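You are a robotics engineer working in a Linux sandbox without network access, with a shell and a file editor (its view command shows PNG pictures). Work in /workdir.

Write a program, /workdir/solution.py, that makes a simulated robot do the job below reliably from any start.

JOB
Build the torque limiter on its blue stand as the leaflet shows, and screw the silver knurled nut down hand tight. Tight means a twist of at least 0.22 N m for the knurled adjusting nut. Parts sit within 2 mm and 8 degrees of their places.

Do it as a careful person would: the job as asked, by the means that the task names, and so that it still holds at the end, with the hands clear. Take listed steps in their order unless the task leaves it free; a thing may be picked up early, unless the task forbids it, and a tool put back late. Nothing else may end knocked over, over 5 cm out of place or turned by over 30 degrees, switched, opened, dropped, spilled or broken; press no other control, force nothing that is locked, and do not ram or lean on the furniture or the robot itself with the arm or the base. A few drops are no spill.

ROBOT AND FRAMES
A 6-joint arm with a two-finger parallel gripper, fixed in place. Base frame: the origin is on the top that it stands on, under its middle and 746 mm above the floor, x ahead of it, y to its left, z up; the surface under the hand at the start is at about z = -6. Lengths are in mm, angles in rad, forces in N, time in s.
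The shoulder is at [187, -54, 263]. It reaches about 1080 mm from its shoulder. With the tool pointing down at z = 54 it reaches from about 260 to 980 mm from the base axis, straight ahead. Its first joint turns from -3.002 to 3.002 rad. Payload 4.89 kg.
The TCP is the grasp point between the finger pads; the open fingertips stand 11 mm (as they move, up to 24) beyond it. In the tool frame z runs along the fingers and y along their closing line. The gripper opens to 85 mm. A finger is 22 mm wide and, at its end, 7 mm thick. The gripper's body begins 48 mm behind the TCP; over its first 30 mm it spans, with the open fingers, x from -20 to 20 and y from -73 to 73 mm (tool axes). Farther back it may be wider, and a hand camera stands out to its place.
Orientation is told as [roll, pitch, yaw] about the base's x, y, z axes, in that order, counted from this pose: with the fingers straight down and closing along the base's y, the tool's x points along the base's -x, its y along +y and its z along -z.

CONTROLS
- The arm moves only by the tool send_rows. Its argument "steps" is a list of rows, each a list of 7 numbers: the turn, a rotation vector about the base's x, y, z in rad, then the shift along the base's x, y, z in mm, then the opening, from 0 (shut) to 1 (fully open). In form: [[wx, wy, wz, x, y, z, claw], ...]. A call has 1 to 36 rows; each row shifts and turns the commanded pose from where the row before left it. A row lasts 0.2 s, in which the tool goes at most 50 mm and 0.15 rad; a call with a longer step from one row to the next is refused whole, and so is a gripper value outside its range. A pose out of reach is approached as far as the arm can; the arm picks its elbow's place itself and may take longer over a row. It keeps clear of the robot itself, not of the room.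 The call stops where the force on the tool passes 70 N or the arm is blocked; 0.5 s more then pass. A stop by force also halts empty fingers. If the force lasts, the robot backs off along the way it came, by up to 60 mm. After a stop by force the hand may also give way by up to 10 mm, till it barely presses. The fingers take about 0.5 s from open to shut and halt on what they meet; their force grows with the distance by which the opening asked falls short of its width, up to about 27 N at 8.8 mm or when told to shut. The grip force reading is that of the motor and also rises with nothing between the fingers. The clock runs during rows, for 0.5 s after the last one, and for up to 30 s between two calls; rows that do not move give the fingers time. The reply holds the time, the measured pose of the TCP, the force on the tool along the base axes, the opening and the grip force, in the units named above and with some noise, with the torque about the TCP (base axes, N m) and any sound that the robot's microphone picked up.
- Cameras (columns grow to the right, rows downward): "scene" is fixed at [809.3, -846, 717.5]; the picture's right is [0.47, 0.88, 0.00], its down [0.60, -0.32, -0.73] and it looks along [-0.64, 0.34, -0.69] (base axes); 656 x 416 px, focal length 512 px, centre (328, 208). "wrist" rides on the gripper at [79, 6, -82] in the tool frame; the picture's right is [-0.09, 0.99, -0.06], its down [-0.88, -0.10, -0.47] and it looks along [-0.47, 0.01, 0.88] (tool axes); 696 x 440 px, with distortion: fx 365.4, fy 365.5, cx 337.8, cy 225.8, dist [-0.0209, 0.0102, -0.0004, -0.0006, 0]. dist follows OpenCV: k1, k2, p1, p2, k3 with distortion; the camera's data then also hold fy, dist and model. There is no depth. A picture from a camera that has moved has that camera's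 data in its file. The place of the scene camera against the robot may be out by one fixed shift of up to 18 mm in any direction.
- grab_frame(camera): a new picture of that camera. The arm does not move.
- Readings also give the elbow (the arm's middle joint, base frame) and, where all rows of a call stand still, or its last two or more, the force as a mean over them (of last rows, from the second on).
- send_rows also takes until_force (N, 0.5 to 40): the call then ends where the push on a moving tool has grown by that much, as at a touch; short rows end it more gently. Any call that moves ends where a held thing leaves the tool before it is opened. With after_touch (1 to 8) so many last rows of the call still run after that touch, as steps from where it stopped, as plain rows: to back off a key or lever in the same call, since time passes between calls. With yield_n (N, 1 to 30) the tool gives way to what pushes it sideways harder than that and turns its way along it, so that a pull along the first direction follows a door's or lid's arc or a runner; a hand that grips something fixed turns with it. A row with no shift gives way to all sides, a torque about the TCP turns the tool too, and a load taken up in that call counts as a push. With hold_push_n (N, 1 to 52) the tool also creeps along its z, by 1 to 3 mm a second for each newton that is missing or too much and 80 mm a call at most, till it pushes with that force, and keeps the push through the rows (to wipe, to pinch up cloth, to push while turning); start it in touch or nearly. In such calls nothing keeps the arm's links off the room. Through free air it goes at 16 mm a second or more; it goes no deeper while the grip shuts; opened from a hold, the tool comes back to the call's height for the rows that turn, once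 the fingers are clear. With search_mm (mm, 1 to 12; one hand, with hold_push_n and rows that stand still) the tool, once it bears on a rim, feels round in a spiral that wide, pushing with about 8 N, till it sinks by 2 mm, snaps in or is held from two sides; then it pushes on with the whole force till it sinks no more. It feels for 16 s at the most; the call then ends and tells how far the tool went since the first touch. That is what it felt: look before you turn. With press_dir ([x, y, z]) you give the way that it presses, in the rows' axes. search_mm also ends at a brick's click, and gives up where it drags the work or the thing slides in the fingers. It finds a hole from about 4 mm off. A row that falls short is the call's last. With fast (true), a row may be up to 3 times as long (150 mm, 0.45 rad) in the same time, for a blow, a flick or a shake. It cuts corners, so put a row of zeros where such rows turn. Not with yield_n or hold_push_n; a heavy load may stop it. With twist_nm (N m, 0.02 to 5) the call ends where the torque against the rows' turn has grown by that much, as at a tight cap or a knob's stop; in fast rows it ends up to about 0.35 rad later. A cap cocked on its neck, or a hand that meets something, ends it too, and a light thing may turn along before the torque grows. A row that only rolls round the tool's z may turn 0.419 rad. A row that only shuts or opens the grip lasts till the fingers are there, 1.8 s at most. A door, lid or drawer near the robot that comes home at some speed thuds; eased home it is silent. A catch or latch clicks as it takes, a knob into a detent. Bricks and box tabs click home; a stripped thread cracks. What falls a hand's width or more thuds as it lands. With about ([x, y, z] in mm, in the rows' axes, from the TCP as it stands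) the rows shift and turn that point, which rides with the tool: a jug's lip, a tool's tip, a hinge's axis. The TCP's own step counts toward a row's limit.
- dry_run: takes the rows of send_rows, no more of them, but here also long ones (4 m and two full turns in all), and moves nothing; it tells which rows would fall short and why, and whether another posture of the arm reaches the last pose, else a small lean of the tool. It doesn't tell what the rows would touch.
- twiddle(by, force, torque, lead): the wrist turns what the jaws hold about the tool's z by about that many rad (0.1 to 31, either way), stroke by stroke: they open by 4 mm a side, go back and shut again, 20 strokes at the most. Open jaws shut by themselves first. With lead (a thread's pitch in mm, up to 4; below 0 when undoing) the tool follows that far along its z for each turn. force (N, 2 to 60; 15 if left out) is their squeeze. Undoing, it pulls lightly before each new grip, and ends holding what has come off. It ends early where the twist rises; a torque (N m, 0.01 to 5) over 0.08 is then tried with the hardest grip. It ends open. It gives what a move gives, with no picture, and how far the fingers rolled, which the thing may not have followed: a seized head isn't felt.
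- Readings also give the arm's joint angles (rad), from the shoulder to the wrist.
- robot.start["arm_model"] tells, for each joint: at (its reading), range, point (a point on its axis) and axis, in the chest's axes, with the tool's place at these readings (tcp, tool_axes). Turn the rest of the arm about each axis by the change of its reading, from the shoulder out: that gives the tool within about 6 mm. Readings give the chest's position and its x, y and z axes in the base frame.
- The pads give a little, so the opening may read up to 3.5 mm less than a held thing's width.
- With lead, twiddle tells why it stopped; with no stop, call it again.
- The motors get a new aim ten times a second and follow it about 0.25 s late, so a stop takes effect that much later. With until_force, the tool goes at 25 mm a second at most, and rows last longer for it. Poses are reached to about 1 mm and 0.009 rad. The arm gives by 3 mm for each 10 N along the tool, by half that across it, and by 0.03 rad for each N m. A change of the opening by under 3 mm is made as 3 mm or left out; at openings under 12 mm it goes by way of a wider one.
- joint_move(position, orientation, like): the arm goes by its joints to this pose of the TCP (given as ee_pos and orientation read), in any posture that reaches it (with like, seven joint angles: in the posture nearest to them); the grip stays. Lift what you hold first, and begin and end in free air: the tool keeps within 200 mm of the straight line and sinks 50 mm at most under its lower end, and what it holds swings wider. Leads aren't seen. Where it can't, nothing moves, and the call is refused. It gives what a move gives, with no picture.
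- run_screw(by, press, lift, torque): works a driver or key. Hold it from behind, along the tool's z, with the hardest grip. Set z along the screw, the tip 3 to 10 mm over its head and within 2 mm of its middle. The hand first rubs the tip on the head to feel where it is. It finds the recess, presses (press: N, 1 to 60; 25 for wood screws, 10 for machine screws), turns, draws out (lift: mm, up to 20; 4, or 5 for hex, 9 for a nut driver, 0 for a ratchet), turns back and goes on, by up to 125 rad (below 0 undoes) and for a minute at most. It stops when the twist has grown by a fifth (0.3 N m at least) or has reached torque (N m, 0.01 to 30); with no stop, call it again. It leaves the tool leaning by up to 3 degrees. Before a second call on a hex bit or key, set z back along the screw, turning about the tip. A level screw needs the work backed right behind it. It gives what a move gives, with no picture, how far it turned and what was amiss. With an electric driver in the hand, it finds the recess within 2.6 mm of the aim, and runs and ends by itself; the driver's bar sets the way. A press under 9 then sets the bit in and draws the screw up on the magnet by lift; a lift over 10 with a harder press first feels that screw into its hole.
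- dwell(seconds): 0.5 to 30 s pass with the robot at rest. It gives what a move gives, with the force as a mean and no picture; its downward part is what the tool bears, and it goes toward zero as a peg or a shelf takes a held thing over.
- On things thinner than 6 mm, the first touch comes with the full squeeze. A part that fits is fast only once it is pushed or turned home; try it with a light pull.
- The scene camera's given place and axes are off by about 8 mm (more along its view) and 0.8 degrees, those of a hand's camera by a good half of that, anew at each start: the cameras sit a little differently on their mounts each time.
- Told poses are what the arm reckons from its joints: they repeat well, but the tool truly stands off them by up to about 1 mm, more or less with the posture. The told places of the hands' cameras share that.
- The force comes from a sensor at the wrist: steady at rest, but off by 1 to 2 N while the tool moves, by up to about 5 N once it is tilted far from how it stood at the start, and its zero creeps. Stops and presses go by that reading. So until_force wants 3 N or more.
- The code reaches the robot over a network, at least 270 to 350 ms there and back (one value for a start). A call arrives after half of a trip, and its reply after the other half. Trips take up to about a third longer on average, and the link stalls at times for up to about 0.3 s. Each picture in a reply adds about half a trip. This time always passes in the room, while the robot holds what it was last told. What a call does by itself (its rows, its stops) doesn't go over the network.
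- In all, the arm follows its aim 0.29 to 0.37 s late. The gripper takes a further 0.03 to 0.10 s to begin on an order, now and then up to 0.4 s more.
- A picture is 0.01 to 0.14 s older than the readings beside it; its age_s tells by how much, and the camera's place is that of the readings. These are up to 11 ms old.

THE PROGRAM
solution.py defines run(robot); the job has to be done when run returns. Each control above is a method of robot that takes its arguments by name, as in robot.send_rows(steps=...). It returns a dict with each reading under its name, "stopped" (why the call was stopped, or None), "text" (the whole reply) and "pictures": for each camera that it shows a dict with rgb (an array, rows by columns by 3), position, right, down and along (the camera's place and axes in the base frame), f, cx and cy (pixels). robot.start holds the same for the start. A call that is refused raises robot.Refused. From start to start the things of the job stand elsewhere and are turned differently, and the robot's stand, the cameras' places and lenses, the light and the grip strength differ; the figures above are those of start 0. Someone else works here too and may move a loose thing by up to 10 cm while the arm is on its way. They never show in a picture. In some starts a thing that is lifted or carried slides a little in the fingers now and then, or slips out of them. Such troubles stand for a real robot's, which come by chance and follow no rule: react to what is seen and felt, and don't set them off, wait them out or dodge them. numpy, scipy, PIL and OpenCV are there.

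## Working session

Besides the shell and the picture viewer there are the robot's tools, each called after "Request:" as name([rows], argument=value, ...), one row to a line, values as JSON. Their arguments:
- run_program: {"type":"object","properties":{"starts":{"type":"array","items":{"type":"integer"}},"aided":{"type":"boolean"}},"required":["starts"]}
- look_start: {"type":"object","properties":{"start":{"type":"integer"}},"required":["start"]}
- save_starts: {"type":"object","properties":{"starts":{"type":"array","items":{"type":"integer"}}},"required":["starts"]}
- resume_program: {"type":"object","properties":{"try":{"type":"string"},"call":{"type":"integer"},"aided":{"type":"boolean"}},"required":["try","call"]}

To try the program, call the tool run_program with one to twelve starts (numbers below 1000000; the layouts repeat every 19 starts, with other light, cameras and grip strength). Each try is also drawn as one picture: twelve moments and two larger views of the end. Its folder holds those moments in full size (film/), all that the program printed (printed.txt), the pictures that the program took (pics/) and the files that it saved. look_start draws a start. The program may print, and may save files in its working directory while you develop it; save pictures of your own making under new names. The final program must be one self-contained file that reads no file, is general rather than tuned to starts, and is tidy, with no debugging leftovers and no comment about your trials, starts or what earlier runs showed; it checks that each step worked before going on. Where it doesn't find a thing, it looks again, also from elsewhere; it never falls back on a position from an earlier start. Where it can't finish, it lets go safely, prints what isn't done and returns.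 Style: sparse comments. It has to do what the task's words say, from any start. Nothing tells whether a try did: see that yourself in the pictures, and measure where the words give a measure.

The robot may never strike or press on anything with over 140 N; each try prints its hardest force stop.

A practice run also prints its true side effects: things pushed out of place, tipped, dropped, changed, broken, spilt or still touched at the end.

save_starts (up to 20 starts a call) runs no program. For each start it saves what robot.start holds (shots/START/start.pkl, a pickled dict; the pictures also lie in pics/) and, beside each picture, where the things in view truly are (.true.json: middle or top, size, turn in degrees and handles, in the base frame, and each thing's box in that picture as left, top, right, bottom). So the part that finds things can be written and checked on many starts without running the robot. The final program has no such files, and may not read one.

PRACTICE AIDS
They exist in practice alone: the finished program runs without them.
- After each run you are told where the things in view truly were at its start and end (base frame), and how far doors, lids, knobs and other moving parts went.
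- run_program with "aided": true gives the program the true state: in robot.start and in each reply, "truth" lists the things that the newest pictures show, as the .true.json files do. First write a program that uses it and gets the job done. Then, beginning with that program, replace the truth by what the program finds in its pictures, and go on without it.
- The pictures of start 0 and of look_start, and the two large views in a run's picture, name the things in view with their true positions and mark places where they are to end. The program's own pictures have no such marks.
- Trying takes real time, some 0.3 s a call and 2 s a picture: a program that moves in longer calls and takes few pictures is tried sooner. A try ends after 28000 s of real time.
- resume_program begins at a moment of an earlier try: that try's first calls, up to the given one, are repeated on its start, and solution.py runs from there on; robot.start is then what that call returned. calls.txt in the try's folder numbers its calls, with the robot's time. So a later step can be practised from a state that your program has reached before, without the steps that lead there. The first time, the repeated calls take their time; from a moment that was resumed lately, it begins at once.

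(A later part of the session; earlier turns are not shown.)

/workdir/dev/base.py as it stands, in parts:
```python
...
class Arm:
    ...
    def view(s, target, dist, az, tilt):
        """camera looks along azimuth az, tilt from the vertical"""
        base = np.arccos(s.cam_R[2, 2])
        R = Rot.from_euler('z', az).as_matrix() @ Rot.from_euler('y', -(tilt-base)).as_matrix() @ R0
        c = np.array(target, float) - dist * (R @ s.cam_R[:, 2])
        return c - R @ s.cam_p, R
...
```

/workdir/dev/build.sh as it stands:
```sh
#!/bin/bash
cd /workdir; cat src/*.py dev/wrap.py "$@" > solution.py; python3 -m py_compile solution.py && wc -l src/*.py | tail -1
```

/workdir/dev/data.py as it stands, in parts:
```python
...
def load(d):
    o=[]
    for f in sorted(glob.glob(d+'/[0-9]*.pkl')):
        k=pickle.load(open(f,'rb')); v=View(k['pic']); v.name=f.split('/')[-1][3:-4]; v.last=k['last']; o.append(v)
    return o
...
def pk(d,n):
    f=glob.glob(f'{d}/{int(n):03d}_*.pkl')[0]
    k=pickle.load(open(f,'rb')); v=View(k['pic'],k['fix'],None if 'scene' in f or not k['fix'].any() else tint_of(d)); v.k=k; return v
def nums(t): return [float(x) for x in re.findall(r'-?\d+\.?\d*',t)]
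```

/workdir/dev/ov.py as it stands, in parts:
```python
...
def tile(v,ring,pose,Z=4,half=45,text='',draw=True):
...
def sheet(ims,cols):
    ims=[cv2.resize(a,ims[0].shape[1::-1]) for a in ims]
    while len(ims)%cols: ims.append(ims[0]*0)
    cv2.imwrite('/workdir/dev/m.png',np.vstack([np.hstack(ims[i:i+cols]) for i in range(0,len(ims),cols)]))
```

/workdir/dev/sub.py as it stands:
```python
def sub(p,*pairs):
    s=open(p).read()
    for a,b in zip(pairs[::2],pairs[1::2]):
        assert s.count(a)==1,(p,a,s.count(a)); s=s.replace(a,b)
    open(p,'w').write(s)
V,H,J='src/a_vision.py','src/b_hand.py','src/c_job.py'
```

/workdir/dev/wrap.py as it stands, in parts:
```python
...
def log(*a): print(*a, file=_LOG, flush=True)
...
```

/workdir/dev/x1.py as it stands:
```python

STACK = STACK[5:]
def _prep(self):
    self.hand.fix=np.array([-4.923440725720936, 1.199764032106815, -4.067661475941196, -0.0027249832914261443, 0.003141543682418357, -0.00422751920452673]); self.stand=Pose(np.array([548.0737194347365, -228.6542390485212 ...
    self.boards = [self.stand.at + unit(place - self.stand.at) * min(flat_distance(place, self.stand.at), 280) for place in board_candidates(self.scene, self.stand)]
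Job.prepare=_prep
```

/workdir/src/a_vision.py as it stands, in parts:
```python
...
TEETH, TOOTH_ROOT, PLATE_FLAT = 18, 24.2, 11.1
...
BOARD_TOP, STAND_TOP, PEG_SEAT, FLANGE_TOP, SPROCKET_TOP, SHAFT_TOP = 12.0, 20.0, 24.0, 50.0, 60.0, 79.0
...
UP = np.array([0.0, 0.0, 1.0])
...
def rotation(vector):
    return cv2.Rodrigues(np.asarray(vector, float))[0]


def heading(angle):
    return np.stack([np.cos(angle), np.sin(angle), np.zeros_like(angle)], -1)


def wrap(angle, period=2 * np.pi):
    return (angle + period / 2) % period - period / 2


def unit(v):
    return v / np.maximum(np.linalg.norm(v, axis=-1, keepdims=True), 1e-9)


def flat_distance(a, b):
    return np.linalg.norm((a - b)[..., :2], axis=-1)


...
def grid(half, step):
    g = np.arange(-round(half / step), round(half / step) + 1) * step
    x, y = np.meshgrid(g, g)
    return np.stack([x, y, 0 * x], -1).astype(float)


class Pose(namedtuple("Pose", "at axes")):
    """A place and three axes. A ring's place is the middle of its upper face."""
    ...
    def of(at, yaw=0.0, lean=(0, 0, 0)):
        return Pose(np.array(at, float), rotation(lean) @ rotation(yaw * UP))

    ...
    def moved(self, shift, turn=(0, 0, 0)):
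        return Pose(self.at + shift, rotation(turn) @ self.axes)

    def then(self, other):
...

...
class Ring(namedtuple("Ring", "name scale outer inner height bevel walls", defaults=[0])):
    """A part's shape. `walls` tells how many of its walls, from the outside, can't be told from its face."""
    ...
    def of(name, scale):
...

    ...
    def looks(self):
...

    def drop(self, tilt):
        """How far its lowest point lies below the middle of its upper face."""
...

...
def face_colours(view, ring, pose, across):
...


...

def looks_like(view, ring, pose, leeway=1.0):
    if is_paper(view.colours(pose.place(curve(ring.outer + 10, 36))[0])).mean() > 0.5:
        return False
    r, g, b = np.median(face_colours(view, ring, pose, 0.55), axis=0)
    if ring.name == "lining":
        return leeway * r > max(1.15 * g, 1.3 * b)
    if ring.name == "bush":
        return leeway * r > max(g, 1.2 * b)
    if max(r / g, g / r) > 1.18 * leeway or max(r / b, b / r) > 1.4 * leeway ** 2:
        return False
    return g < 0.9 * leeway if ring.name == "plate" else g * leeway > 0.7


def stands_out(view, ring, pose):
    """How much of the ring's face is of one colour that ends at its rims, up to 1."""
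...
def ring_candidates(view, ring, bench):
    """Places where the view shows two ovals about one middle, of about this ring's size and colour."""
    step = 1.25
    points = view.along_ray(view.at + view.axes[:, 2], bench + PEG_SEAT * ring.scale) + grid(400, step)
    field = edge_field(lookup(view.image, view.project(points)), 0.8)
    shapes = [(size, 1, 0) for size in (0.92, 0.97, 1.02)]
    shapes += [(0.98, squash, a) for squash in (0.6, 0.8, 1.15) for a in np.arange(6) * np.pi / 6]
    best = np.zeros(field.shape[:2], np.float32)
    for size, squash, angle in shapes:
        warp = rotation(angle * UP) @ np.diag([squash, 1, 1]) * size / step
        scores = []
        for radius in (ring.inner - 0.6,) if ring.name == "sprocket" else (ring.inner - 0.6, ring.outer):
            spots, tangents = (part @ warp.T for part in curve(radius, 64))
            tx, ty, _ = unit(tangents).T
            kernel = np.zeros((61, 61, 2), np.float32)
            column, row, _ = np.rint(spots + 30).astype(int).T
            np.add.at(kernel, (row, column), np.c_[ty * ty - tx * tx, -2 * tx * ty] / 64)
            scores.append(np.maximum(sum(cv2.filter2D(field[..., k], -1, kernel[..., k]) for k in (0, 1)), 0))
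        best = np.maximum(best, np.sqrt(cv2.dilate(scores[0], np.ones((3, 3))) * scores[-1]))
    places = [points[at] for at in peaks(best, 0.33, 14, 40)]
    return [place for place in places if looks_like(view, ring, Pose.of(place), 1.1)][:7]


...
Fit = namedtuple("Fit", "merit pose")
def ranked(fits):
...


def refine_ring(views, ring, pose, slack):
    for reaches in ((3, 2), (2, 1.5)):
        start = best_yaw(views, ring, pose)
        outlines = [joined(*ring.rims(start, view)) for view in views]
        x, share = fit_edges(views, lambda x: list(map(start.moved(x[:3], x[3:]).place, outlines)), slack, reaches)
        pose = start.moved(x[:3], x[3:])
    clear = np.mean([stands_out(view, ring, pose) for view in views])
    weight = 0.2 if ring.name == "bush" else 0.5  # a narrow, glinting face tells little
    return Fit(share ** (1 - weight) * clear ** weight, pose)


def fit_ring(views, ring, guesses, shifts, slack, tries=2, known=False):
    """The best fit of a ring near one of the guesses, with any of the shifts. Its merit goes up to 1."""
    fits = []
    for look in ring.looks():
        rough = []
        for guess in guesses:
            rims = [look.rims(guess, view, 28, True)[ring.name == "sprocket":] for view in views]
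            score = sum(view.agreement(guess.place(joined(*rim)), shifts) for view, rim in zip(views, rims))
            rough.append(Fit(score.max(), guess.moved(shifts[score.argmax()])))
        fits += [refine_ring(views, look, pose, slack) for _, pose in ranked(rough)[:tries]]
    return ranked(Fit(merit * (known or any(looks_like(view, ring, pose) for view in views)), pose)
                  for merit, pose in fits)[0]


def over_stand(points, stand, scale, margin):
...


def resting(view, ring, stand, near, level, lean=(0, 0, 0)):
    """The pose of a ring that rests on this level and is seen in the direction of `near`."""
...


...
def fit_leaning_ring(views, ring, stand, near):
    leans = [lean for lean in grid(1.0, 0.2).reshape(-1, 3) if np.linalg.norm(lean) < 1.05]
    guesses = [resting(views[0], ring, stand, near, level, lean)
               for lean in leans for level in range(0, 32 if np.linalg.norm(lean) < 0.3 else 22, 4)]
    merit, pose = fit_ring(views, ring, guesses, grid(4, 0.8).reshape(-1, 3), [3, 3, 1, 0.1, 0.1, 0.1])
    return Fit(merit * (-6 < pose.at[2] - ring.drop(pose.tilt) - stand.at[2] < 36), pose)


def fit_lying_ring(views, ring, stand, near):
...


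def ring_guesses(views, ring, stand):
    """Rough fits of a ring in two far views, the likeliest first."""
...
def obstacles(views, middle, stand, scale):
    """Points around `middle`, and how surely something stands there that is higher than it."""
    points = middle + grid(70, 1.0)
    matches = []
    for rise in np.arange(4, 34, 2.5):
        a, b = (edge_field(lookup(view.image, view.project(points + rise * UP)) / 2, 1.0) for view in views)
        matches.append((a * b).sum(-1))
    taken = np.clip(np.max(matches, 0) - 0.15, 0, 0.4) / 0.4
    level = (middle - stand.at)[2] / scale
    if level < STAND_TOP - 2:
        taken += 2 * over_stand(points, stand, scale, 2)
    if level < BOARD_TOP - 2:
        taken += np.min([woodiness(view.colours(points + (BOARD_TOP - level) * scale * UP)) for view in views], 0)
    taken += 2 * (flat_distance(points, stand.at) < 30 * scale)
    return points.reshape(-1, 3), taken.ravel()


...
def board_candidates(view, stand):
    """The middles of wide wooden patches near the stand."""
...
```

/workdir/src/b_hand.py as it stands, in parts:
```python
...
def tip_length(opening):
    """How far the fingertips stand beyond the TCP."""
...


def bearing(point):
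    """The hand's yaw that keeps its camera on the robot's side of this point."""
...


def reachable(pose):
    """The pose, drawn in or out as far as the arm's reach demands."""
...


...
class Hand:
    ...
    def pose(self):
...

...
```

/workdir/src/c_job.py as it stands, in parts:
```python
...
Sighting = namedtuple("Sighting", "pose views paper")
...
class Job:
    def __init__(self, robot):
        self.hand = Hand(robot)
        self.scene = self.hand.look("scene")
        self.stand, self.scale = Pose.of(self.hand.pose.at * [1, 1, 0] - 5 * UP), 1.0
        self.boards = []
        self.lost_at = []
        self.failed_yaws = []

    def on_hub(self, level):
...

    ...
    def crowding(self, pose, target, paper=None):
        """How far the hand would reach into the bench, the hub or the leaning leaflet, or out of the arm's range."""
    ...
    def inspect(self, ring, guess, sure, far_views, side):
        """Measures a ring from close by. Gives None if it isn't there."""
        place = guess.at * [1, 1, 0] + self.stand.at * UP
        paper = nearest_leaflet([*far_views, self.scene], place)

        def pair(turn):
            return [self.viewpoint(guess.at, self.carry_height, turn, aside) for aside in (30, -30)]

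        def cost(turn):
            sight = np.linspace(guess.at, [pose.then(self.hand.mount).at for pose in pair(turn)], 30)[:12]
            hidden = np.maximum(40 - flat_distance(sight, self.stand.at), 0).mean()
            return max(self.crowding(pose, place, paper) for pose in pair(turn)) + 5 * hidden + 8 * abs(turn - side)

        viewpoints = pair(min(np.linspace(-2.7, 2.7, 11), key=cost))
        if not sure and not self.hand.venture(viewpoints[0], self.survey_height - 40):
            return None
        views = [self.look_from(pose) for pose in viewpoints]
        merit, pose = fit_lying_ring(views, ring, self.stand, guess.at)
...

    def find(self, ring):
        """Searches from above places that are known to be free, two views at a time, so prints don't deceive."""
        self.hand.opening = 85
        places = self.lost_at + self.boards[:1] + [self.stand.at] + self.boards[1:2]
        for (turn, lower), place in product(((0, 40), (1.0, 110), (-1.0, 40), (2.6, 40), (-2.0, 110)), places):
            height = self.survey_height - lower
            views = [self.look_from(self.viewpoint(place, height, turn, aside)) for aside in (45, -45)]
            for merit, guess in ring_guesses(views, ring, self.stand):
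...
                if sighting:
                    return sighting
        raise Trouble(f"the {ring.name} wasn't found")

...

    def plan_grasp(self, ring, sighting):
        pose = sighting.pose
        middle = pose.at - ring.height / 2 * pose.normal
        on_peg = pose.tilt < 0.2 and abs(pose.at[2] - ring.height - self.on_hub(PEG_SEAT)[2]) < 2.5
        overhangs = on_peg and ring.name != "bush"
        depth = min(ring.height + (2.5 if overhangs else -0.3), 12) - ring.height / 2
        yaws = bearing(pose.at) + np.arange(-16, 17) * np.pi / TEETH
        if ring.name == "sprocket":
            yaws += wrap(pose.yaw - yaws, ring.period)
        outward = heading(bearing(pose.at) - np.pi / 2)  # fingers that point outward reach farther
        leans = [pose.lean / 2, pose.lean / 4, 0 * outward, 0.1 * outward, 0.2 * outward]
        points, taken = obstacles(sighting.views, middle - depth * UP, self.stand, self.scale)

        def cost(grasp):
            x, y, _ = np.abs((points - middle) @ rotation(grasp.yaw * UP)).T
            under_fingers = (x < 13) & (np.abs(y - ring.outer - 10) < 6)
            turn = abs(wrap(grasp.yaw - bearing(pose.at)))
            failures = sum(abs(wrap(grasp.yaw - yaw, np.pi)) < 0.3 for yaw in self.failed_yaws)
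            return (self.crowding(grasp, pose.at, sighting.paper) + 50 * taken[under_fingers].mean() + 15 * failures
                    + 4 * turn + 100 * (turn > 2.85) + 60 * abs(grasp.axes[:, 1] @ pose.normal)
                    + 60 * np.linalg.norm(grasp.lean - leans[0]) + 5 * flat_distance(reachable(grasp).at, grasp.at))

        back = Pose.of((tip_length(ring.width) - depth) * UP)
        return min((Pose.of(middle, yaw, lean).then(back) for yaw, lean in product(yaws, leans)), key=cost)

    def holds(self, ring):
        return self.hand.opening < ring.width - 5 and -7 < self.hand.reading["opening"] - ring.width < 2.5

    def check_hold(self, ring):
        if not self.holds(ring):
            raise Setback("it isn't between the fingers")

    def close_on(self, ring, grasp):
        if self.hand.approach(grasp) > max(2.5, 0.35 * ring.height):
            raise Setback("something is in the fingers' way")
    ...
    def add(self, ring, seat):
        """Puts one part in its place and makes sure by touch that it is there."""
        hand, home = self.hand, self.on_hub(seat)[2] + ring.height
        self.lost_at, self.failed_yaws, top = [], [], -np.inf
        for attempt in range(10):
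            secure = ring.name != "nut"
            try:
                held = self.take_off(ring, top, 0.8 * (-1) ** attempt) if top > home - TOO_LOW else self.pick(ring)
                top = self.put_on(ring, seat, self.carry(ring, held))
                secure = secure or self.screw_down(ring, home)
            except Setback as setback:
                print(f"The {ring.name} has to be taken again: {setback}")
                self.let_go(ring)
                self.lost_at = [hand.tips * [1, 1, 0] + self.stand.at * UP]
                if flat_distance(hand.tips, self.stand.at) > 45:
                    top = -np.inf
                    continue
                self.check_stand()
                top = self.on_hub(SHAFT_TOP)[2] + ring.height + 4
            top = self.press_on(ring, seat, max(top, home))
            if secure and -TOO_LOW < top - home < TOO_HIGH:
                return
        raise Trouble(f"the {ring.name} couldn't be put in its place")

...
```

```bash
cd /workdir && a=$(ls runs/024_start178/*inspectbush.pkl | head -12 | tail -12 | xargs -n1 basename | cut -c1-3 | tr '\n' ' '); echo $a; grep -n "fit_lying_ring.*bush\|plan_grasp =" runs/024_start178/log.txt | head -24 | cut -c1-120; cat dev/ov.py; grep "fit_lying\|plan_grasp =" runs/024_start180/log.txt | head -8;  grep -A8 "> close_on" runs/024_start180/log.txt | sed -n 10,30p | cut -c1-180
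```

```text
017 018 024 025 026 027 028 029 030 031 032 033
51:< plan_grasp = P([267.7 704.5  40.8] y73.6 l[0. 0.])
128:< fit_lying_ring [V17, V18] bush = [0.84, P([181.6 720.   26.8] y0.1 l[0. 0.])]
132:< plan_grasp = P([181.6 720.   45. ] y80.4 l[0. 0.])
193:< fit_lying_ring [V24, V25] bush = [0.45, P([354.2 690.7  15.2] y2.2 l[0. 0.])]
203:< fit_lying_ring [V26, V27] bush = [0.38, P([269.  706.2  26.8] y0.8 l[0. 0.])]
213:< fit_lying_ring [V28, V29] bush = [0.43, P([170.7 641.8   3.6] y-5.5 l[0. 0.])]
223:< fit_lying_ring [V30, V31] bush = [0.19, P([177.3 741.4  26.8] y0.0 l[0. 0.])]
233:< fit_lying_ring [V32, V33] bush = [0.59, P([181.1 719.4  26.8] y1.0 l[0. 0.])]
237:< plan_grasp = P([181.1 719.4  45. ] y80.4 l[0. 0.])
276:< fit_lying_ring [V36, V37] bush = [0.54, P([179.8 720.9  26.8] y-0.9 l[0. 0.])]
286:< fit_lying_ring [V38, V39] bush = [0.43, P([351.4 689.3  15.2] y7.4 l[0. 0.])]
296:< fit_lying_ring [V40, V41] bush = [0.34, P([163.9 632.3  26.8] y2.3 l[0. 0.])]
337:< fit_lying_ring [V44, V45] bush = [0.55, P([179.4 720.8  26.8] y-1.0 l[0. 0.])]
347:< fit_lying_ring [V46, V47] bush = [0.43, P([352.2 691.6  15.2] y2.9 l[0. 0.])]
357:< fit_lying_ring [V48, V49] bush = [0.32, P([163.2 638.5  15.2] y2.1 l[0. 0.])]
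367:< fit_lying_ring [V50, V51] bush = [0.37, P([267.  707.1  26.8] y-0.6 l[0. 0.])]
388:< fit_lying_ring [V52, V53] bush = [0.65, P([412.3 890.   29.7] y-0.0 l[-58.6 -13. ])]
392:< plan_grasp = P([411.3 883.8  49. ] y-81.6 l[10.7 -4.2])
446:< fit_lying_ring [V56, V57] bush = [0.67, P([354.4 862.7  27. ] y0.8 l[-62.6 -14.5])]
450:< plan_grasp = P([354.9 860.2  46.8] y101.2 l[0. 0.])
522:< fit_lying_ring [V62, V63] bush = [0.54, P([179.7 720.   26.8] y-10.6 l[0. 0.])]
532:< fit_lying_ring [V64, V65] bush = [0.40, P([352.1 691.5  15.2] y-1.3 l[0. 0.])]
542:< fit_lying_ring [V66, V67] bush = [0.45, P([169.1 642.3   3.6] y-5.6 l[0. 0.])]
552:< fit_lying_ring [V68, V69] bush = [0.40, P([265.  707.6  26.8] y6.2 l[0. 0.])]
exec(open('/workdir/dev/data.py').read())
def tile(v,ring,pose,Z=4,half=45,text='',draw=True):
    u=v.project(pose.at).round()
    a=cv2.getRectSubPix(v.k['pic']['rgb'],(2*half+1,2*half+1),tuple(map(float,u)))
    a=cv2.resize(a,None,fx=Z,fy=Z,interpolation=cv2.INTER_CUBIC)[:,:,::-1].copy()
    if draw:
        for q in v.project(pose.place(joined(*ring.rims(pose,v,36)))[0]):
            x,y=((q-u+half+.5)*Z-.5).round().astype(int); cv2.circle(a,(x,y),1,(0,255,0),-1)
    cv2.putText(a,text,(3,13),0,.5,(0,255,255),1)
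    return a
def sheet(ims,cols):
    ims=[cv2.resize(a,ims[0].shape[1::-1]) for a in ims]
    while len(ims)%cols: ims.append(ims[0]*0)
    cv2.imwrite('/workdir/dev/m.png',np.vstack([np.hstack(ims[i:i+cols]) for i in range(0,len(ims),cols)]))
< fit_lying_ring [V10, V11] lining = [0.90, P([228.  660.4  22. ] y-0.0 l[0. 0.])]
< plan_grasp = P([228.  660.4  37.4] y75.7 l[0. 0.])
< fit_lying_ring [V17, V18] lining = [0.91, P([130.3 976.3  -2. ] y-1.3 l[0. 0.])]
< plan_grasp = P([130.  972.3  15.9] y85.9 l[11.4 -0.8])
< fit_lying_ring [V21, V22] lining = [0.94, P([131. 977.  -2.] y-3.3 l[0. 0.])]
< plan_grasp = P([130.7 973.   15.9] y-74.2 l[11.4 -0.8])
< fit_lying_ring [V25, V26] lining = [0.92, P([134.4 979.8  -2. ] y0.6 l[0. 0.])]
< plan_grasp = P([134.1 975.7  15.9] y135.7 l[11.4 -0.9])
--
> close_on  lining P([130.  972.3  15.9] y85.9 l[11.4 -0.8]) #64
     . 65 send [  0.8  11.3 -56.8] u8 t 146.0 [130.4, 967.2, 37.8] [-0.002, -0.203, 1.497] F [0.7, 0.0, 0.1] [-0.01, 0.12, 0.03] o 54.0  
     . 66 send [-0.5  0.5  0. ] u20 t 147.5 [130.1, 968.5, 37.9] [-0.002, -0.203, 1.497] F [0.7, 0.1, 0.1] [-0.02, 0.11, 0.02] o 54.0  
     . 67 send [-0.3 -0.4  0. ] u20 t 148.9 [129.3, 967.5, 38.0] [-0.002, -0.203, 1.497] F [0.7, 0.0, -0.2] [0.0, 0.1, 0.03] o 54.0  
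     . 68 send [0.3 0.3 0. ] u20 t 150.1 [129.8, 968.4, 37.8] [-0.002, -0.203, 1.497] F [0.5, 0.3, 0.1] [-0.05, 0.07, 0.01] o 54.0  
     . 69 send [-0.1 -0.4  0. ] u20 t 151.4 [129.8, 968.5, 37.9] [-0.002, -0.203, 1.497] F [0.4, 0.3, 0.0] [-0.04, 0.07, 0.01] o 54.0  
     . 70 send [  0.3   4.4 -21.9] u5 t 155.0 [130.0, 970.8, 16.2] [-0.002, -0.204, 1.497] F [0.3, 0.2, 0.0] [-0.04, 0.04, 0.02] o 54.0  
     . 71 send [0. 0. 0.] t 156.9 [130.0, 971.8, 22.8] [-0.002, -0.21, 1.499] F [0.0, 1.2, 7.7] [-0.07, 0.16, 0.01] o 30.4  
! close_on Setback("it isn't between the fingers")
--
> close_on  lining P([130.7 973.   15.9] y-74.2 l[11.4 -0.8]) #84
     . 85 send [  0.7  11.4 -56.9] u8 t 189.1 [131.1, 969.1, 38.0] [0.072, 0.189, -1.288] F [0.3, 0.7, -0.3] [-0.09, 0.05, 0.03] o 54.4  
     . 86 send [-0.5 -0.3  0. ] u20 t 190.4 [131.1, 969.1, 38.1] [0.072, 0.189, -1.288] F [0.7, 0.5, -0.1] [-0.07, 0.1, 0.04] o 54.4  
     . 87 send [-0.5 -0.3  0. ] u20 t 191.7 [130.4, 968.4, 38.2] [0.072, 0.189, -1.288] F [0.5, 0.3, 0.1] [-0.06, 0.06, 0.02] o 54.4  
     . 88 send [  0.3   4.5 -22.4] u5 t 195.3 [129.8, 971.3, 18.0] [0.07, 0.195, -1.286] F [0.5, 0.7, 3.9] [-0.13, 0.16, 0.04] o 54.8  
     . 89 send [0. 0. 0.] t 201.8 [129.3, 972.3, 21.2] [0.072, 0.199, -1.286] F [-1.1, -1.7, 8.3] [-0.08, 0.07, 0.01] o 31.9  
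! close_on Setback("it isn't between the fingers")
! pick Setback("it isn't between the fingers")
> let_go  lining #89
--
```

View /workdir/runs/024_start178/film.png

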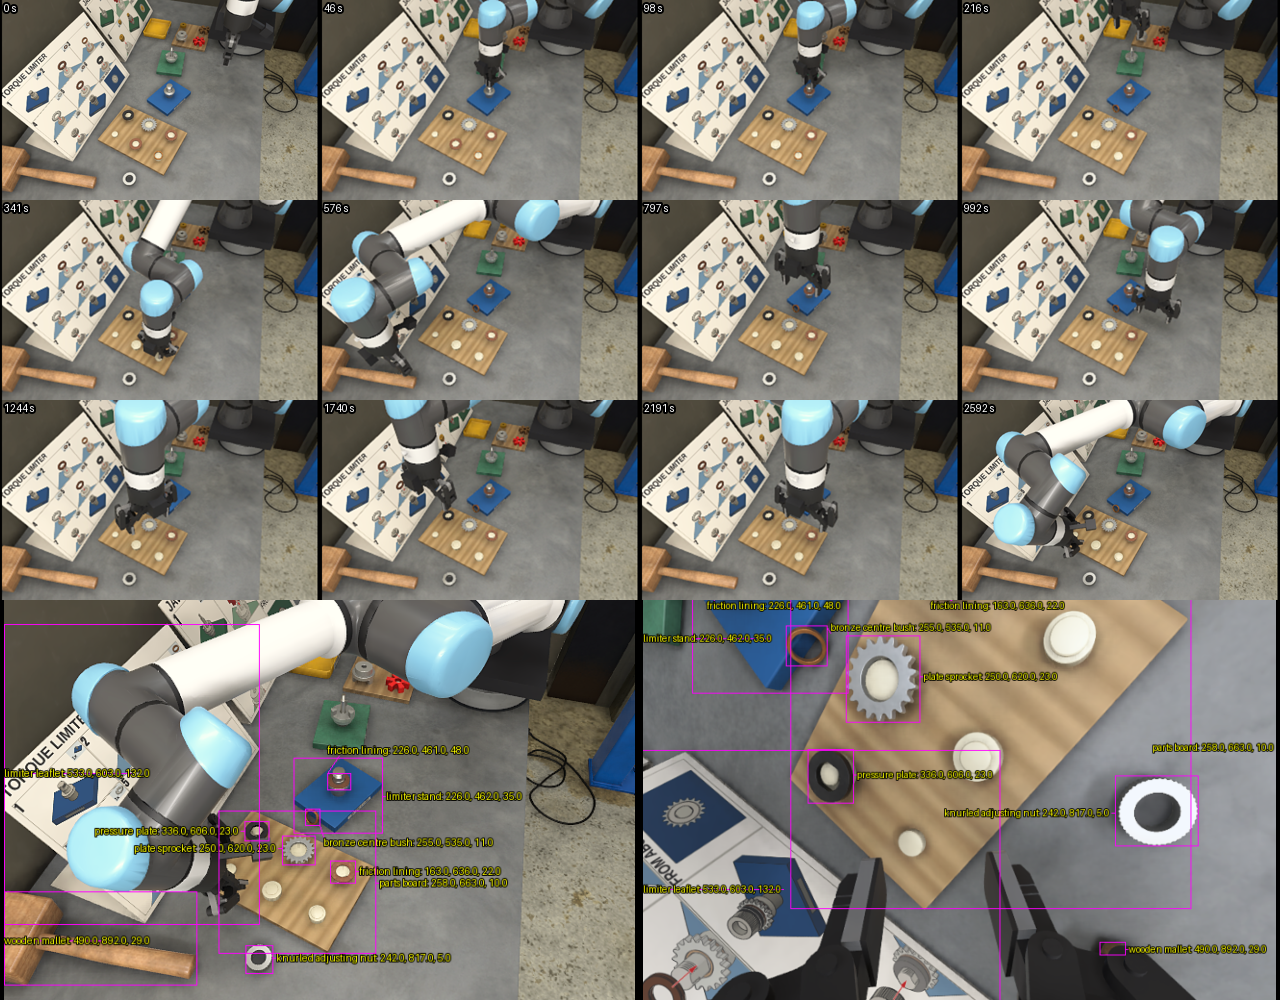

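```bash
cd /workdir && cat > dev/t18.py <<'E'
exec(open('/workdir/dev/ov.py').read())
rows=[];ims=[]
for d in sorted(glob.glob('/workdir/runs/02[134]_*')+glob.glob('/workdir/runs/01[26]_*')):
    seen=[]
    for l in open(d+'/log.txt'):
        if l.startswith('< fit_lying_ring') and 'bush' in l:
            x=nums(l); pose=Pose.of(x[3:6],np.radians(x[6]),np.radians([x[7],x[8],0]))
            if sum(flat_distance(pose.at,q)<10 for q in seen)>=2: continue
            seen.append(pose.at)
            vs=[pk(d,x[0]),pk(d,x[1])]; ring=Ring.of('bush',vs[0].k['scale'])
            cl=max(np.mean([stands_out(v,lk,pose) for v in vs]) for lk in ring.looks())
            c=np.mean([np.median(face_colours(v,ring,pose,.55),0) for v in vs],0)
            rows.append((x[2],cl,c[0]/c[1],c[0]/c[2],c[1],d[-4:],np.degrees(pose.tilt)))
            if .45<x[2]<.77: ims.append(tile(vs[0],ring,pose,2,45,'%.2f %.2f'%(x[2],cl),False))
rows.sort(reverse=True)
R=np.array([r[:5] for r in rows]); t=R[:,0]>.72
print(t.sum(),np.percentile(R[t],[0,5,50,95,100],axis=0)); 
for r in rows:
    if .45<r[0]<.77: print('%.2f cl%.2f rg%.2f rb%.2f g%.2f %s %.0f'%r)
sheet(ims,8)
E
python3 dev/t18.py
```

```text
68 [[0.73 0.64 1.16 1.84 0.68]
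 [0.75 0.69 1.31 1.92 0.71]
 [0.9  0.95 1.45 2.38 0.96]
 [0.98 1.   1.54 2.72 1.33]
 [0.99 1.   1.58 3.03 1.5 ]]
0.76 cl0.78 rg1.22 rb1.86 g1.50 t146 0
0.76 cl0.64 rg1.31 rb2.16 g1.21 t163 0
0.75 cl0.88 rg1.41 rb2.49 g1.00 t159 0
0.75 cl0.76 rg1.43 rb2.25 g0.99 t175 0
0.73 cl0.81 rg1.48 rb2.43 g1.02 t134 0
0.73 cl0.74 rg1.37 rb2.05 g0.81 t124 13
0.73 cl0.67 rg1.25 rb1.93 g1.17 t156 0
0.71 cl0.62 rg1.23 rb1.67 g1.30 t125 0
0.70 cl0.69 rg1.31 rb1.66 g0.68 t178 59
0.69 cl0.69 rg1.31 rb1.64 g0.68 t178 59
0.67 cl0.80 rg1.08 rb1.14 g0.81 t178 69
0.67 cl0.61 rg1.22 rb1.44 g0.98 t178 64
0.67 cl0.49 rg1.31 rb1.98 g1.19 t143 0
0.65 cl0.53 rg1.07 rb1.13 g0.85 t178 60
0.63 cl0.48 rg1.08 rb1.14 g0.87 t178 60
0.59 cl0.50 rg1.15 rb1.38 g1.01 t178 0
0.51 cl0.42 rg1.17 rb1.51 g0.98 t177 0
```

View /workdir/dev/m.png

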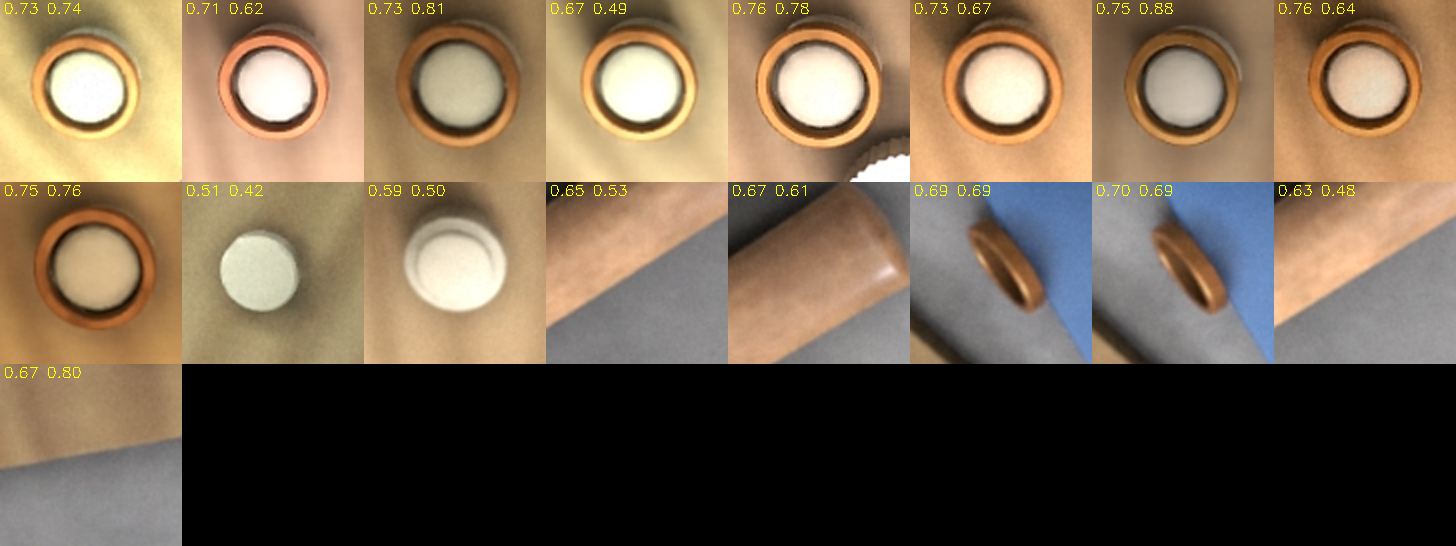

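```bash
cd /workdir && python3 - <<'E'
exec(open('dev/sub.py').read())
sub(V,
'return leeway * r > max(g, 1.2 * b)','return leeway * r > max(g, 1.5 * b / leeway ** 2)',
'''    return Fit(share ** (1 - weight) * clear ** weight, pose)''',
'''    facing = np.mean([unit(view.at - pose.at) @ pose.normal for view in views])  # edge-on, it fits any straight line
    return Fit(share ** (1 - weight) * clear ** weight * np.clip(facing / 0.35, 0, 1), pose)''',
'''    leans = [lean for lean in grid(1.0, 0.2).reshape(-1, 3) if np.linalg.norm(lean) < 1.05]
    guesses = [resting(views[0], ring, stand, near, level, lean)
               for lean in leans for level in range(0, 32 if np.linalg.norm(lean) < 0.3 else 22, 4)]
''','''    leans = [lean for lean in grid(1.6, 0.2).reshape(-1, 3)
             if np.linalg.norm(lean) < 1.65 and rotation(lean)[:, 2] @ unit(views[0].at - near) > 0.25]
    guesses = [resting(views[0], ring, stand, near, level, lean)
               for lean in leans for level in range(0, 32 if np.linalg.norm(lean) < 0.3 else 22, 4)]
''',
'''    if level < STAND_TOP - 2:
        taken += 2 * over_stand(points, stand, scale, 2)
''','')
s=open(J).read()
a=s.index('    def plan_grasp'); b=s.index('    def holds')
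s=s[:a]+'''    def plan_grasp(self, ring, sighting):
        """The pose in which the fingers span the ring, deepest and with the least in their way."""
        pose, ahead = sighting.pose, bearing(sighting.pose.at)
        middle = pose.at - ring.height / 2 * pose.normal
        on_peg = pose.tilt < 0.2 and abs(pose.at[2] - ring.height - self.on_hub(PEG_SEAT)[2]) < 2.5
        beyond = 2.5 if on_peg and ring.name != "bush" else -0.3
        depth = min(ring.height + beyond, 12) - ring.height / 2
        floor = pose.at[2] - ring.drop(pose.tilt) - beyond
        corners = np.array(list(product((-11, 11), np.r_[-1, 1] * (ring.outer + 12), [-tip_length(ring.width)])))
        fingertips = np.vstack([corners * [x, y, 1] for x in (0, 1) for y in (0.65, 1)])
        points, taken = obstacles(sighting.views, middle - depth * UP, self.stand, self.scale)

        def option(yaw, lean, aside):
            grasp = Pose.of(middle, yaw, lean).then(Pose.of([aside, 0, tip_length(ring.width) - depth]))
            tips = grasp.at + fingertips @ grasp.axes.T
            ground = np.where(over_stand(tips, self.stand, self.scale, 1.5), self.on_hub(STAND_TOP)[2], floor)
            lift = max(np.max(ground - tips[:, 2]), 0)
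            x, y, _ = np.abs((points - middle) @ rotation(yaw * UP) - [aside, 0, 0]).T
            under_fingers = (x < 13) & (np.abs(y - ring.outer - 10) < 6)
            failures = sum(abs(wrap(yaw - other, np.pi)) < 0.3 for other in self.failed_yaws)
            hindrance = (self.crowding(grasp, pose.at, sighting.paper) + 50 * taken[under_fingers].mean() + 10 * lift
                         + 15 * failures + 5 * flat_distance(reachable(grasp).at, grasp.at))
            strain = (4 * abs(yaw - ahead) + 100 * (abs(yaw - ahead) > 2.85) + abs(aside)
                      + 60 * abs(grasp.axes[:, 1] @ pose.normal) + 60 * np.linalg.norm(lean - pose.lean / 2))
            return Fit(-hindrance - strain, grasp.moved(lift * UP))

        yaws = ahead + np.arange(-16, 17) * np.pi / TEETH
        if ring.name == "sprocket":
            yaws += wrap(pose.yaw - yaws, ring.period)
        # Fingers that point outward reach farther.
        leans = [pose.lean / 2, pose.lean / 4, *np.outer(np.arange(7) / 10, heading(ahead - np.pi / 2))]
        return ranked(option(*choice) for choice in product(yaws, leans, (0, -7, 7)))[0].pose

'''+s[b:]
open(J,'w').write(s)
sub(J,
'''        return Sighting(pose, views, paper) if merit > 0.55 else None''',
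'''        if merit < 0.7:
            self.doubted.append(guess.at)
        return Sighting(pose, views, paper) if merit > 0.55 else None''',
'''                sighting = self.inspect(ring, guess, merit > 0.8, views, turn)
''','''                if merit < 0.8 and sum(flat_distance(guess.at, other) < 20 for other in self.doubted) > 1:
                    continue
                sighting = self.inspect(ring, guess, merit > 0.8, views, turn)
''',
'''        self.lost_at = []
        self.failed_yaws = []
''','''        self.lost_at, self.doubted, self.failed_yaws = [], [], []
''',
'self.lost_at, self.failed_yaws, top = [], [], -np.inf','self.lost_at, self.doubted, self.failed_yaws, top = [], [], [], -np.inf')
E
cat > dev/t19.py <<'E'
# far-view regression: rank at which the accepted sighting comes up
exec(open('/workdir/dev/data.py').read())
name=sys.argv[1]
for d in sorted(sum([glob.glob(f'/workdir/runs/{a}*') for a in sys.argv[2:]],[])):
    o=[]
    for l in open(d+'/log.txt'):
        if l.startswith('> inspect  '+name): far=re.findall(r'V(\d+)',l)
        if l.startswith('< fit_lying_ring') and name in l:
            x=nums(l)
            if x[2]<.66 or np.hypot(x[7],x[8])>55: continue
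            vs=[pk(d,n) for n in far]; ring=Ring.of(name,vs[0].k['scale']); r='MISS'
            for i,f in enumerate(ring_guesses(vs,ring,Pose(*vs[0].k['stand']))):
                if flat_distance(f.pose.at,np.array(x[3:6]))<12: r='%d:%.0f'%(i,100*f.merit); break
            o.append(r)
    print(d[-3:],*o,end=' | ',flush=True)
E
time python3 dev/t19.py bush 012 016 021 023 024
```

```text
114 0:85 | 117 0:90 | 120 0:90 | 121 0:75 | 122 0:91 0:99 | 123 0:91 | 124 0:80 | 125 0:80 | 128 0:90 | 130 0:90 | 131 0:92 0:100 | 132 | 132 | 134 0:98 | 135 0:91 | 137 | 138 0:89 | 143 0:85 | 144 0:93 | 145 0:86 | 146 0:90 | 148 0:94 | 149 0:95 | 937 0:92 | 132 0:88 | 137 0:87 | 152 0:94 | 153 0:96 | 154 0:95 | 155 0:93 | 156 0:77 | 157 0:92 | 158 0:99 0:99 | 159 0:96 | 160 0:92 | 161 0:82 | 162 0:78 0:87 0:99 | 163 0:69 | 164 0:97 | 165 0:99 | 166 0:91 | 167 0:80 | 168 0:82 | 169 0:94 | 170 0:95 | 171 0:86 | 172 0:94 | 173 0:89 | 174 0:85 0:94 | 175 0:89 | 176 0:87 0:86 | 177 0:90 0:99 | 178 0:87 | 179 0:87 0:54 | 180 | 181 0:82 MISS | 182 0:69 | 183 0:96 0:98 0:100 | 184 0:95 | 185 0:92 0:90 0:97 0:88 0:97 0:96 0:97 0:89 0:97 0:90 | 
real	6m52.113s
user	6m51.269s
sys	0m1.308s
```

```bash
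cd /workdir && grep "inspect  bush\|fit_lying.*bush" runs/024_start181/log.txt runs/024_start179/log.txt| cut -c1-150; cat > dev/t20.py <<'E'
exec(open('/workdir/dev/ov.py').read())
ims=[]
d='/workdir/runs/024_start181'
L=[l for l in open(d+'/log.txt') if l.startswith('> inspect  bush') or l.startswith('< fit_lying') and 'bush' in l][-2:]
vs=[pk(d,n) for n in re.findall(r'V(\d+)',L[0])]; x=nums(L[1]); pose=Pose.of(x[3:6]); ring=Ring.of('bush',vs[0].k['scale'])
for v in vs+[pk(d,x[0])]:
    c=np.median(face_colours(v,ring,pose,.55),0); print(c,c[0]/c[2],[(q-pose.at).round() for q in ring_candidates(v,ring,v.k['stand'][0][2]) if flat_distance(q,pose.at)<30]); ims.append(tile(v,ring,pose,2,45,'',False))
d='/workdir/runs/024_start178'; T=np.array([255,535,11.])
for l in open(d+'/log.txt'):
    if l.startswith('< fit_lying') and 'bush' in l:
        x=nums(l)
        if flat_distance(np.array(x[3:6]),T)<25:
            vs=[pk(d,x[0]),pk(d,x[1])]; ring=Ring.of('bush',vs[0].k['scale']); t=time.time(); f=fit_lying_ring(vs,ring,Pose(*vs[0].k['stand']),np.array(x[3:6])); print(x,f.merit,f.pose.at,np.degrees(f.pose.lean),time.time()-t); ims+=[tile(v,ring,f.pose,2,45) for v in vs]
fs=sorted(glob.glob(d+'/*findbush.pkl'))[2:26]
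for a,b in zip(fs[::2],fs[1::2]):
    vs=[pk(d,f.split('/')[-1][:3]) for f in (a,b)]; t=time.time(); G=list(ring_guesses(vs,ring,Pose(*vs[0].k['stand'])))
    print(a[-16:-13],['%.2f d%.0f T%.0f'%(f.merit,flat_distance(f.pose.at,T),np.degrees(f.pose.tilt)) for f in G],'%.0fs'%(time.time()-t)); ims.append(tile(vs[0],ring,Pose.of(T),2,45,a[-16:-13],False))
sheet(ims,8)
E
python3 dev/t20.py
```

```text
runs/024_start181/log.txt:> inspect  bush P([700.6  13.3  25.5] y-3.9 l[0. 0.]) True [V14, V15] 0 #58
runs/024_start181/log.txt:< fit_lying_ring [V16, V17] bush = [0.84, P([700.9  13.2  25.5] y-0.2 l[0. 0.])]
runs/024_start181/log.txt:> inspect  bush P([701.3  15.   25.5] y-0.0 l[0. 0.]) True [V21, V22] 0 #86
runs/024_start181/log.txt:< fit_lying_ring [V23, V24] bush = [0.83, P([699.9  13.1  25.5] y-0.1 l[0. 0.])]
runs/024_start179/log.txt:> inspect  bush P([ 314.  -531.    22.4] y-9.5 l[0. 0.]) True [V14, V15] 0 #61
runs/024_start179/log.txt:< fit_lying_ring [V16, V17] bush = [0.92, P([ 314.2 -531.    22.4] y-5.1 l[0. 0.])]
runs/024_start179/log.txt:> inspect  bush P([ 508.4 -563.6   -2. ] y-3.5 l[0. 0.]) False [V21, V22] 0 #94
runs/024_start179/log.txt:< fit_lying_ring [V23, V24] bush = [0.81, P([ 509.4 -563.1    4.9] y-0.5 l[25.  21.1])]
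[1.42 1.3  1.03] 1.3819005 [array([ 4.,  2., -5.])]
[1.32 1.19 1.  ] 1.3140303 [array([ 4.,  3., -5.]), array([-14.,  -6.,  -5.])]
[1.01 0.67 0.38] 2.665666 [array([ 3., -2., -5.]), array([-21.,  -7.,  -5.])]
[114.0, 115.0, 0.69, 256.0, 538.0, 12.8, 0.6, -54.5, 23.1] 0.7119022168092867 [255.81 538.03  12.48] [-54.77  21.85   0.  ] 2.7473433017730713
[176.0, 177.0, 0.7, 256.2, 537.7, 13.1, 0.9, -54.6, 23.1] 0.6979474516801059 [256.17 537.74  12.98] [-54.32  23.25   0.  ] 2.817258596420288
022 ['0.62 d185 T0', '0.55 d131 T0', '0.53 d159 T0', '0.50 d201 T0'] 37s
034 ['0.52 d184 T0', '0.47 d134 T0'] 40s
042 ['0.55 d184 T0', '0.52 d139 T0', '0.45 d626 T0'] 38s
054 [] 37s
058 [] 38s
060 ['0.56 d183 T0', '0.55 d138 T0'] 40s
070 ['0.60 d133 T0', '0.57 d185 T0', '0.52 d172 T0', '0.49 d202 T0'] 36s
084 ['0.58 d134 T0', '0.53 d175 T0', '0.51 d144 T0', '0.51 d169 T0', '0.47 d66 T0', '0.62 d112 T19'] 35s
100 ['0.55 d138 T0', '0.45 d180 T0'] 39s
112 ['0.61 d1 T0', '0.50 d139 T0', '0.47 d186 T0'] 40s
116 ['0.59 d133 T0', '0.56 d185 T0'] 37s
126 ['0.56 d184 T0', '0.55 d139 T0'] 38s
```

View /workdir/dev/m.png

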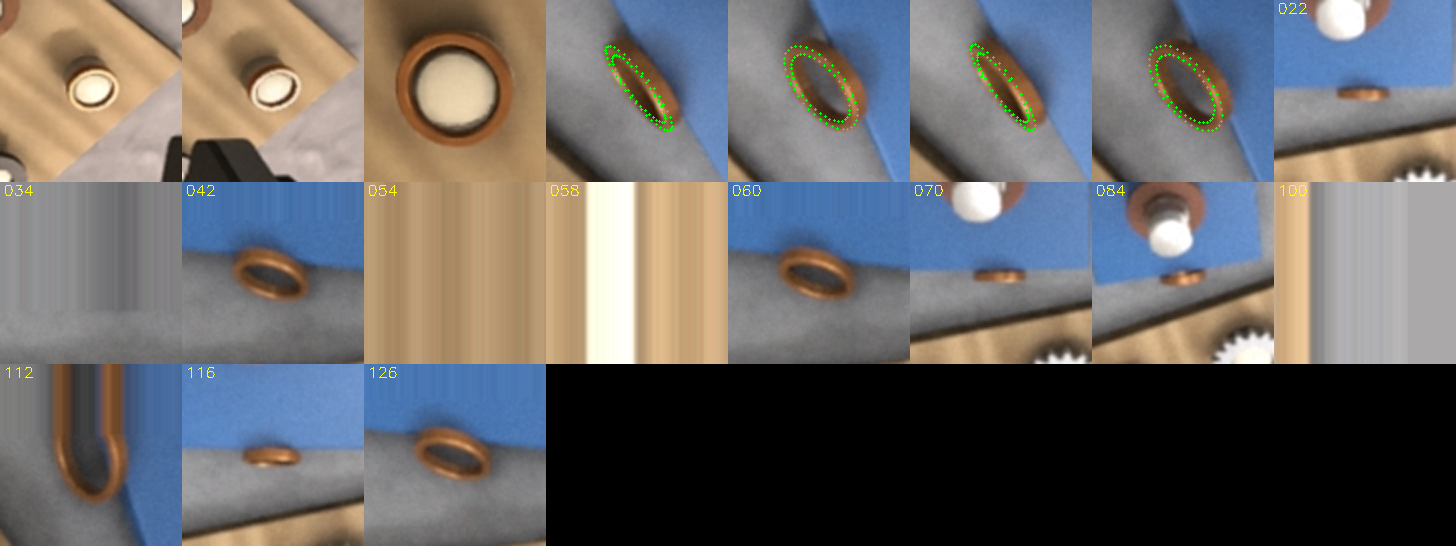

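```bash
cd /workdir && python3 - <<'E'
exec(open('dev/sub.py').read())
sub(V,
'''def looks_like(view, ring, pose, leeway=1.0):
''','''def likeness(view, ring, pose, leeway=1.0):
    """How well the colour of the face suits this part, from 0 to 1. A print on paper gets 0."""
''',
'''.mean() > 0.5:
        return False''','''.mean() > 0.5:
        return 0''',
'''leeway ** 2:
        return False''','''leeway ** 2:
        return 0''',
'return leeway * r > max(g, 1.5 * b / leeway ** 2)','return (leeway * r > max(g, 1.2 * b)) * np.interp(r / b, [1.4, 1.8], [0.75, 1])',
'if looks_like(view, ring, Pose.of(place), 1.1)','if likeness(view, ring, Pose.of(place), 1.1)',
'any(looks_like(view, ring, pose) for view in views)','max(likeness(view, ring, pose) for view in views)')
E
for s in 178 180 185; do grep "HOOK\|^> pick" runs/024_start$s/log.txt | head -6 | tr '\n' ' '; echo; done
cat > dev/mkres.py <<'E'
import sys,glob,pickle
print('_RES=[')
for a in sys.argv[1:]:
    d,first=a.split(':')
    k=pickle.load(open(sorted(f for f in glob.glob(f'/workdir/runs/{d}/*.pkl') if 'scene' not in f)[-1],'rb'))
    c=pickle.load(open(sorted(glob.glob(f'/workdir/runs/{d}/*scene.pkl'))[0],'rb'))['pic']['position']
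    print(f"({list(map(float,c))},{first},{k['fix'].tolist()},{k['stand'][0].tolist()},{k['stand'][1].tolist()},{k['scale']}),")
print(''']
def _prep(self):
    _, _, fix, at, axes, self.scale = _S['res']
    self.hand.fix=np.array(fix); self.stand=Pose(np.array(at),np.array(axes))
    self.boards = [self.stand.at + unit(place - self.stand.at) * min(flat_distance(place, self.stand.at), 280) for place in board_candidates(self.scene, self.stand)]
Job.prepare=_prep
_run2=run
def run(robot):
    global STACK
    c=np.array(robot.grab_frame(camera='scene')['pictures']['scene']['position'])
    _S['res']=min(_RES,key=lambda r:np.linalg.norm(c-r[0])); STACK=STACK[_S['res'][1]:][:1]
    _run2(robot)
''')
E
python3 dev/mkres.py 024_start178:1 024_start180:0 024_start185:1 > dev/x1.py; dev/build.sh dev/x1.py
```

```text
> pick  lining #22 HOOK2/7 > pick  bush #64 HOOK1/6 > pick  bush #92 > pick  bush #138 
> pick  lining #22 HOOK2/7 > pick  lining #52 > pick  lining #72 > pick  lining #90 > pick  lining #107 
> pick  lining #18 HOOK3/11 > pick  lining #54 > pick  bush #95 HOOK0/5 > pick  bush #126 
 1133 total
```

Request:
resume_program(try="024_start178", call=92)

```text
start 178: the program ran to its end; ended at 687 s after 155 calls; force stops 0; side effects: none; picture: runs/025_start178/film.png
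truly, at the start (base frame, mm): limiter stand middle [226.0, 462.0, 35.0], turned -113.0 degrees; friction lining middle [164.0, 634.0, 22.0], turned 75.0 degrees; bronze centre bush middle [181.0, 719.0, 23.0], turned -116.0 degrees; plate sprocket middle [251.0, 618.0, 23.0], turned 64.0 degrees; friction lining middle [267.0, 704.0, 22.0], turned -97.0 degrees; pressure plate middle [338.0, 604.0, 23.0], turned 86.0 degrees; knurled adjusting nut middle [242.0, 817.0, 5.0], turned -43.0 degrees; coupling stand middle [276.0, 273.0, 47.0], turned -81.0 degrees; parts board middle [259.0, 661.0, 10.0], turned -100.0 degrees; new spider middle [193.0, 99.0, 17.0], turned -89.0 degrees
truly, at the end (base frame, mm): limiter stand middle [229.0, 475.0, 35.0], turned -92.0 degrees; friction lining middle [164.0, 634.0, 22.0], turned 75.0 degrees; bronze centre bush middle [229.0, 475.0, 52.0], turned 117.0 degrees; plate sprocket middle [251.0, 618.0, 23.0], turned 64.0 degrees; friction lining middle [229.0, 475.0, 48.0], turned -63.0 degrees; pressure plate middle [338.0, 604.0, 23.0], turned 86.0 degrees; knurled adjusting nut middle [242.0, 817.0, 5.0], turned -43.0 degrees; parts board middle [259.0, 661.0, 10.0], turned -100.0 degrees; coupling stand middle [276.0, 273.0, 47.0], turned -81.0 degrees; limiter leaflet middle [533.0, 603.0, 132.0], turned -93.0 degrees; upper coupling hub middle [278.0, 101.0, 28.0], turned -89.0 degrees; new spider middle [193.0, 99.0, 17.0], turned -89.0 degrees
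The bush has to be taken again: stopped in row 9: the held thing left the tool; the commanded pose is now the measured one
The bush has to be taken again: stopped in row 6: the held thing left the tool; the commanded pose is now the measured one
The torque limiter is built and its nut is tight.
```

Request:
resume_program(try="024_start180", call=52)

```text
start 180: the program ran to its end; ended at 201 s after 40 calls; force stops 0; side effects: none; picture: runs/026_start180/film.png
truly, at the start (base frame, mm): limiter stand middle [137.0, 867.0, 33.0], turned -140.0 degrees; friction lining middle [228.0, 662.0, 20.0], turned -86.0 degrees; bronze centre bush middle [218.0, 573.0, 21.0], turned 81.0 degrees; plate sprocket middle [140.0, 674.0, 21.0], turned -93.0 degrees; friction lining middle [52.0, 685.0, 20.0], turned -83.0 degrees; pressure plate middle [128.0, 584.0, 21.0], turned 128.0 degrees; knurled adjusting nut middle [319.0, 648.0, 2.0], turned 33.0 degrees; parts board middle [134.0, 628.0, 7.0], turned 83.0 degrees
truly, at the end (base frame, mm): 
The torque limiter is built and its nut is tight.
```

Request:
resume_program(try="024_start185", call=126)

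```text
start 185: the program ran to its end; ended at 629 s after 173 calls; force stops 0; side effects: none; picture: runs/027_start185/film.png
truly, at the start (base frame, mm): limiter stand middle [878.0, 127.0, 32.0], turned -79.0 degrees; friction lining middle [711.0, -132.0, 18.0], turned -11.0 degrees; bronze centre bush middle [617.0, -132.0, 19.0], turned -177.0 degrees; plate sprocket middle [712.0, -38.0, 19.0], turned 2.0 degrees; friction lining middle [618.0, -38.0, 18.0], turned 11.0 degrees; pressure plate middle [711.0, 55.0, 19.0], turned 57.0 degrees; knurled adjusting nut middle [551.0, 54.0, 3.0], turned -17.0 degrees; lid middle [197.0, 312.0, 139.0], turned 37.0 degrees; wooden mallet middle [407.0, 162.0, 23.0], turned 81.0 degrees; bench oil can middle [197.0, 312.0, 69.0], turned 37.0 degrees; limiter leaflet middle [732.0, 324.0, 115.0], turned 15.0 degrees
truly, at the end (base frame, mm): limiter stand middle [878.0, 127.0, 32.0], turned -79.0 degrees; friction lining middle [878.0, 127.0, 45.0], turned -1.0 degrees; bronze centre bush middle [1075.0, 159.0, -6.0], turned -155.0 degrees; plate sprocket middle [712.0, -38.0, 19.0], turned 2.0 degrees; friction lining middle [618.0, -38.0, 18.0], turned 11.0 degrees; pressure plate middle [711.0, 55.0, 19.0], turned 57.0 degrees; knurled adjusting nut middle [551.0, 54.0, 3.0], turned -17.0 degrees; coupling stand middle [1053.0, 77.0, 42.0], turned 8.0 degrees; upper coupling hub middle [1228.0, 121.0, 22.0], turned 9.0 degrees; coupling leaflet middle [1149.0, 400.0, 115.0], turned 9.0 degrees; new spider middle [1243.0, 32.0, 12.0], turned 9.0 degrees; scrap tray middle [1256.0, 247.0, 3.0], turned 9.0 degrees; parts board middle [1283.0, 84.0, 2.0], turned 9.0 degrees; cracked spider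 middle [1345.0, 40.0, 12.0], turned 10.0 degrees; limiter leaflet middle [732.0, 324.0, 115.0], turned 15.0 degrees
The bush has to be taken again: something is in the fingers' way
The bush has to be taken again: something is in the fingers' way
The bush has to be taken again: something is in the fingers' way
The bush has to be taken again: something is in the fingers' way
The bush has to be taken again: it isn't between the fingers
The bush has to be taken again: something is in the fingers' way
The bush has to be taken again: something is in the fingers' way
The bush has to be taken again: something is in the fingers' way
The bush has to be taken again: something is in the fingers' way
The bush has to be taken again: something is in the fingers' way
Not finished: the bush couldn't be put in its place. Still to be fitted: bush.
```

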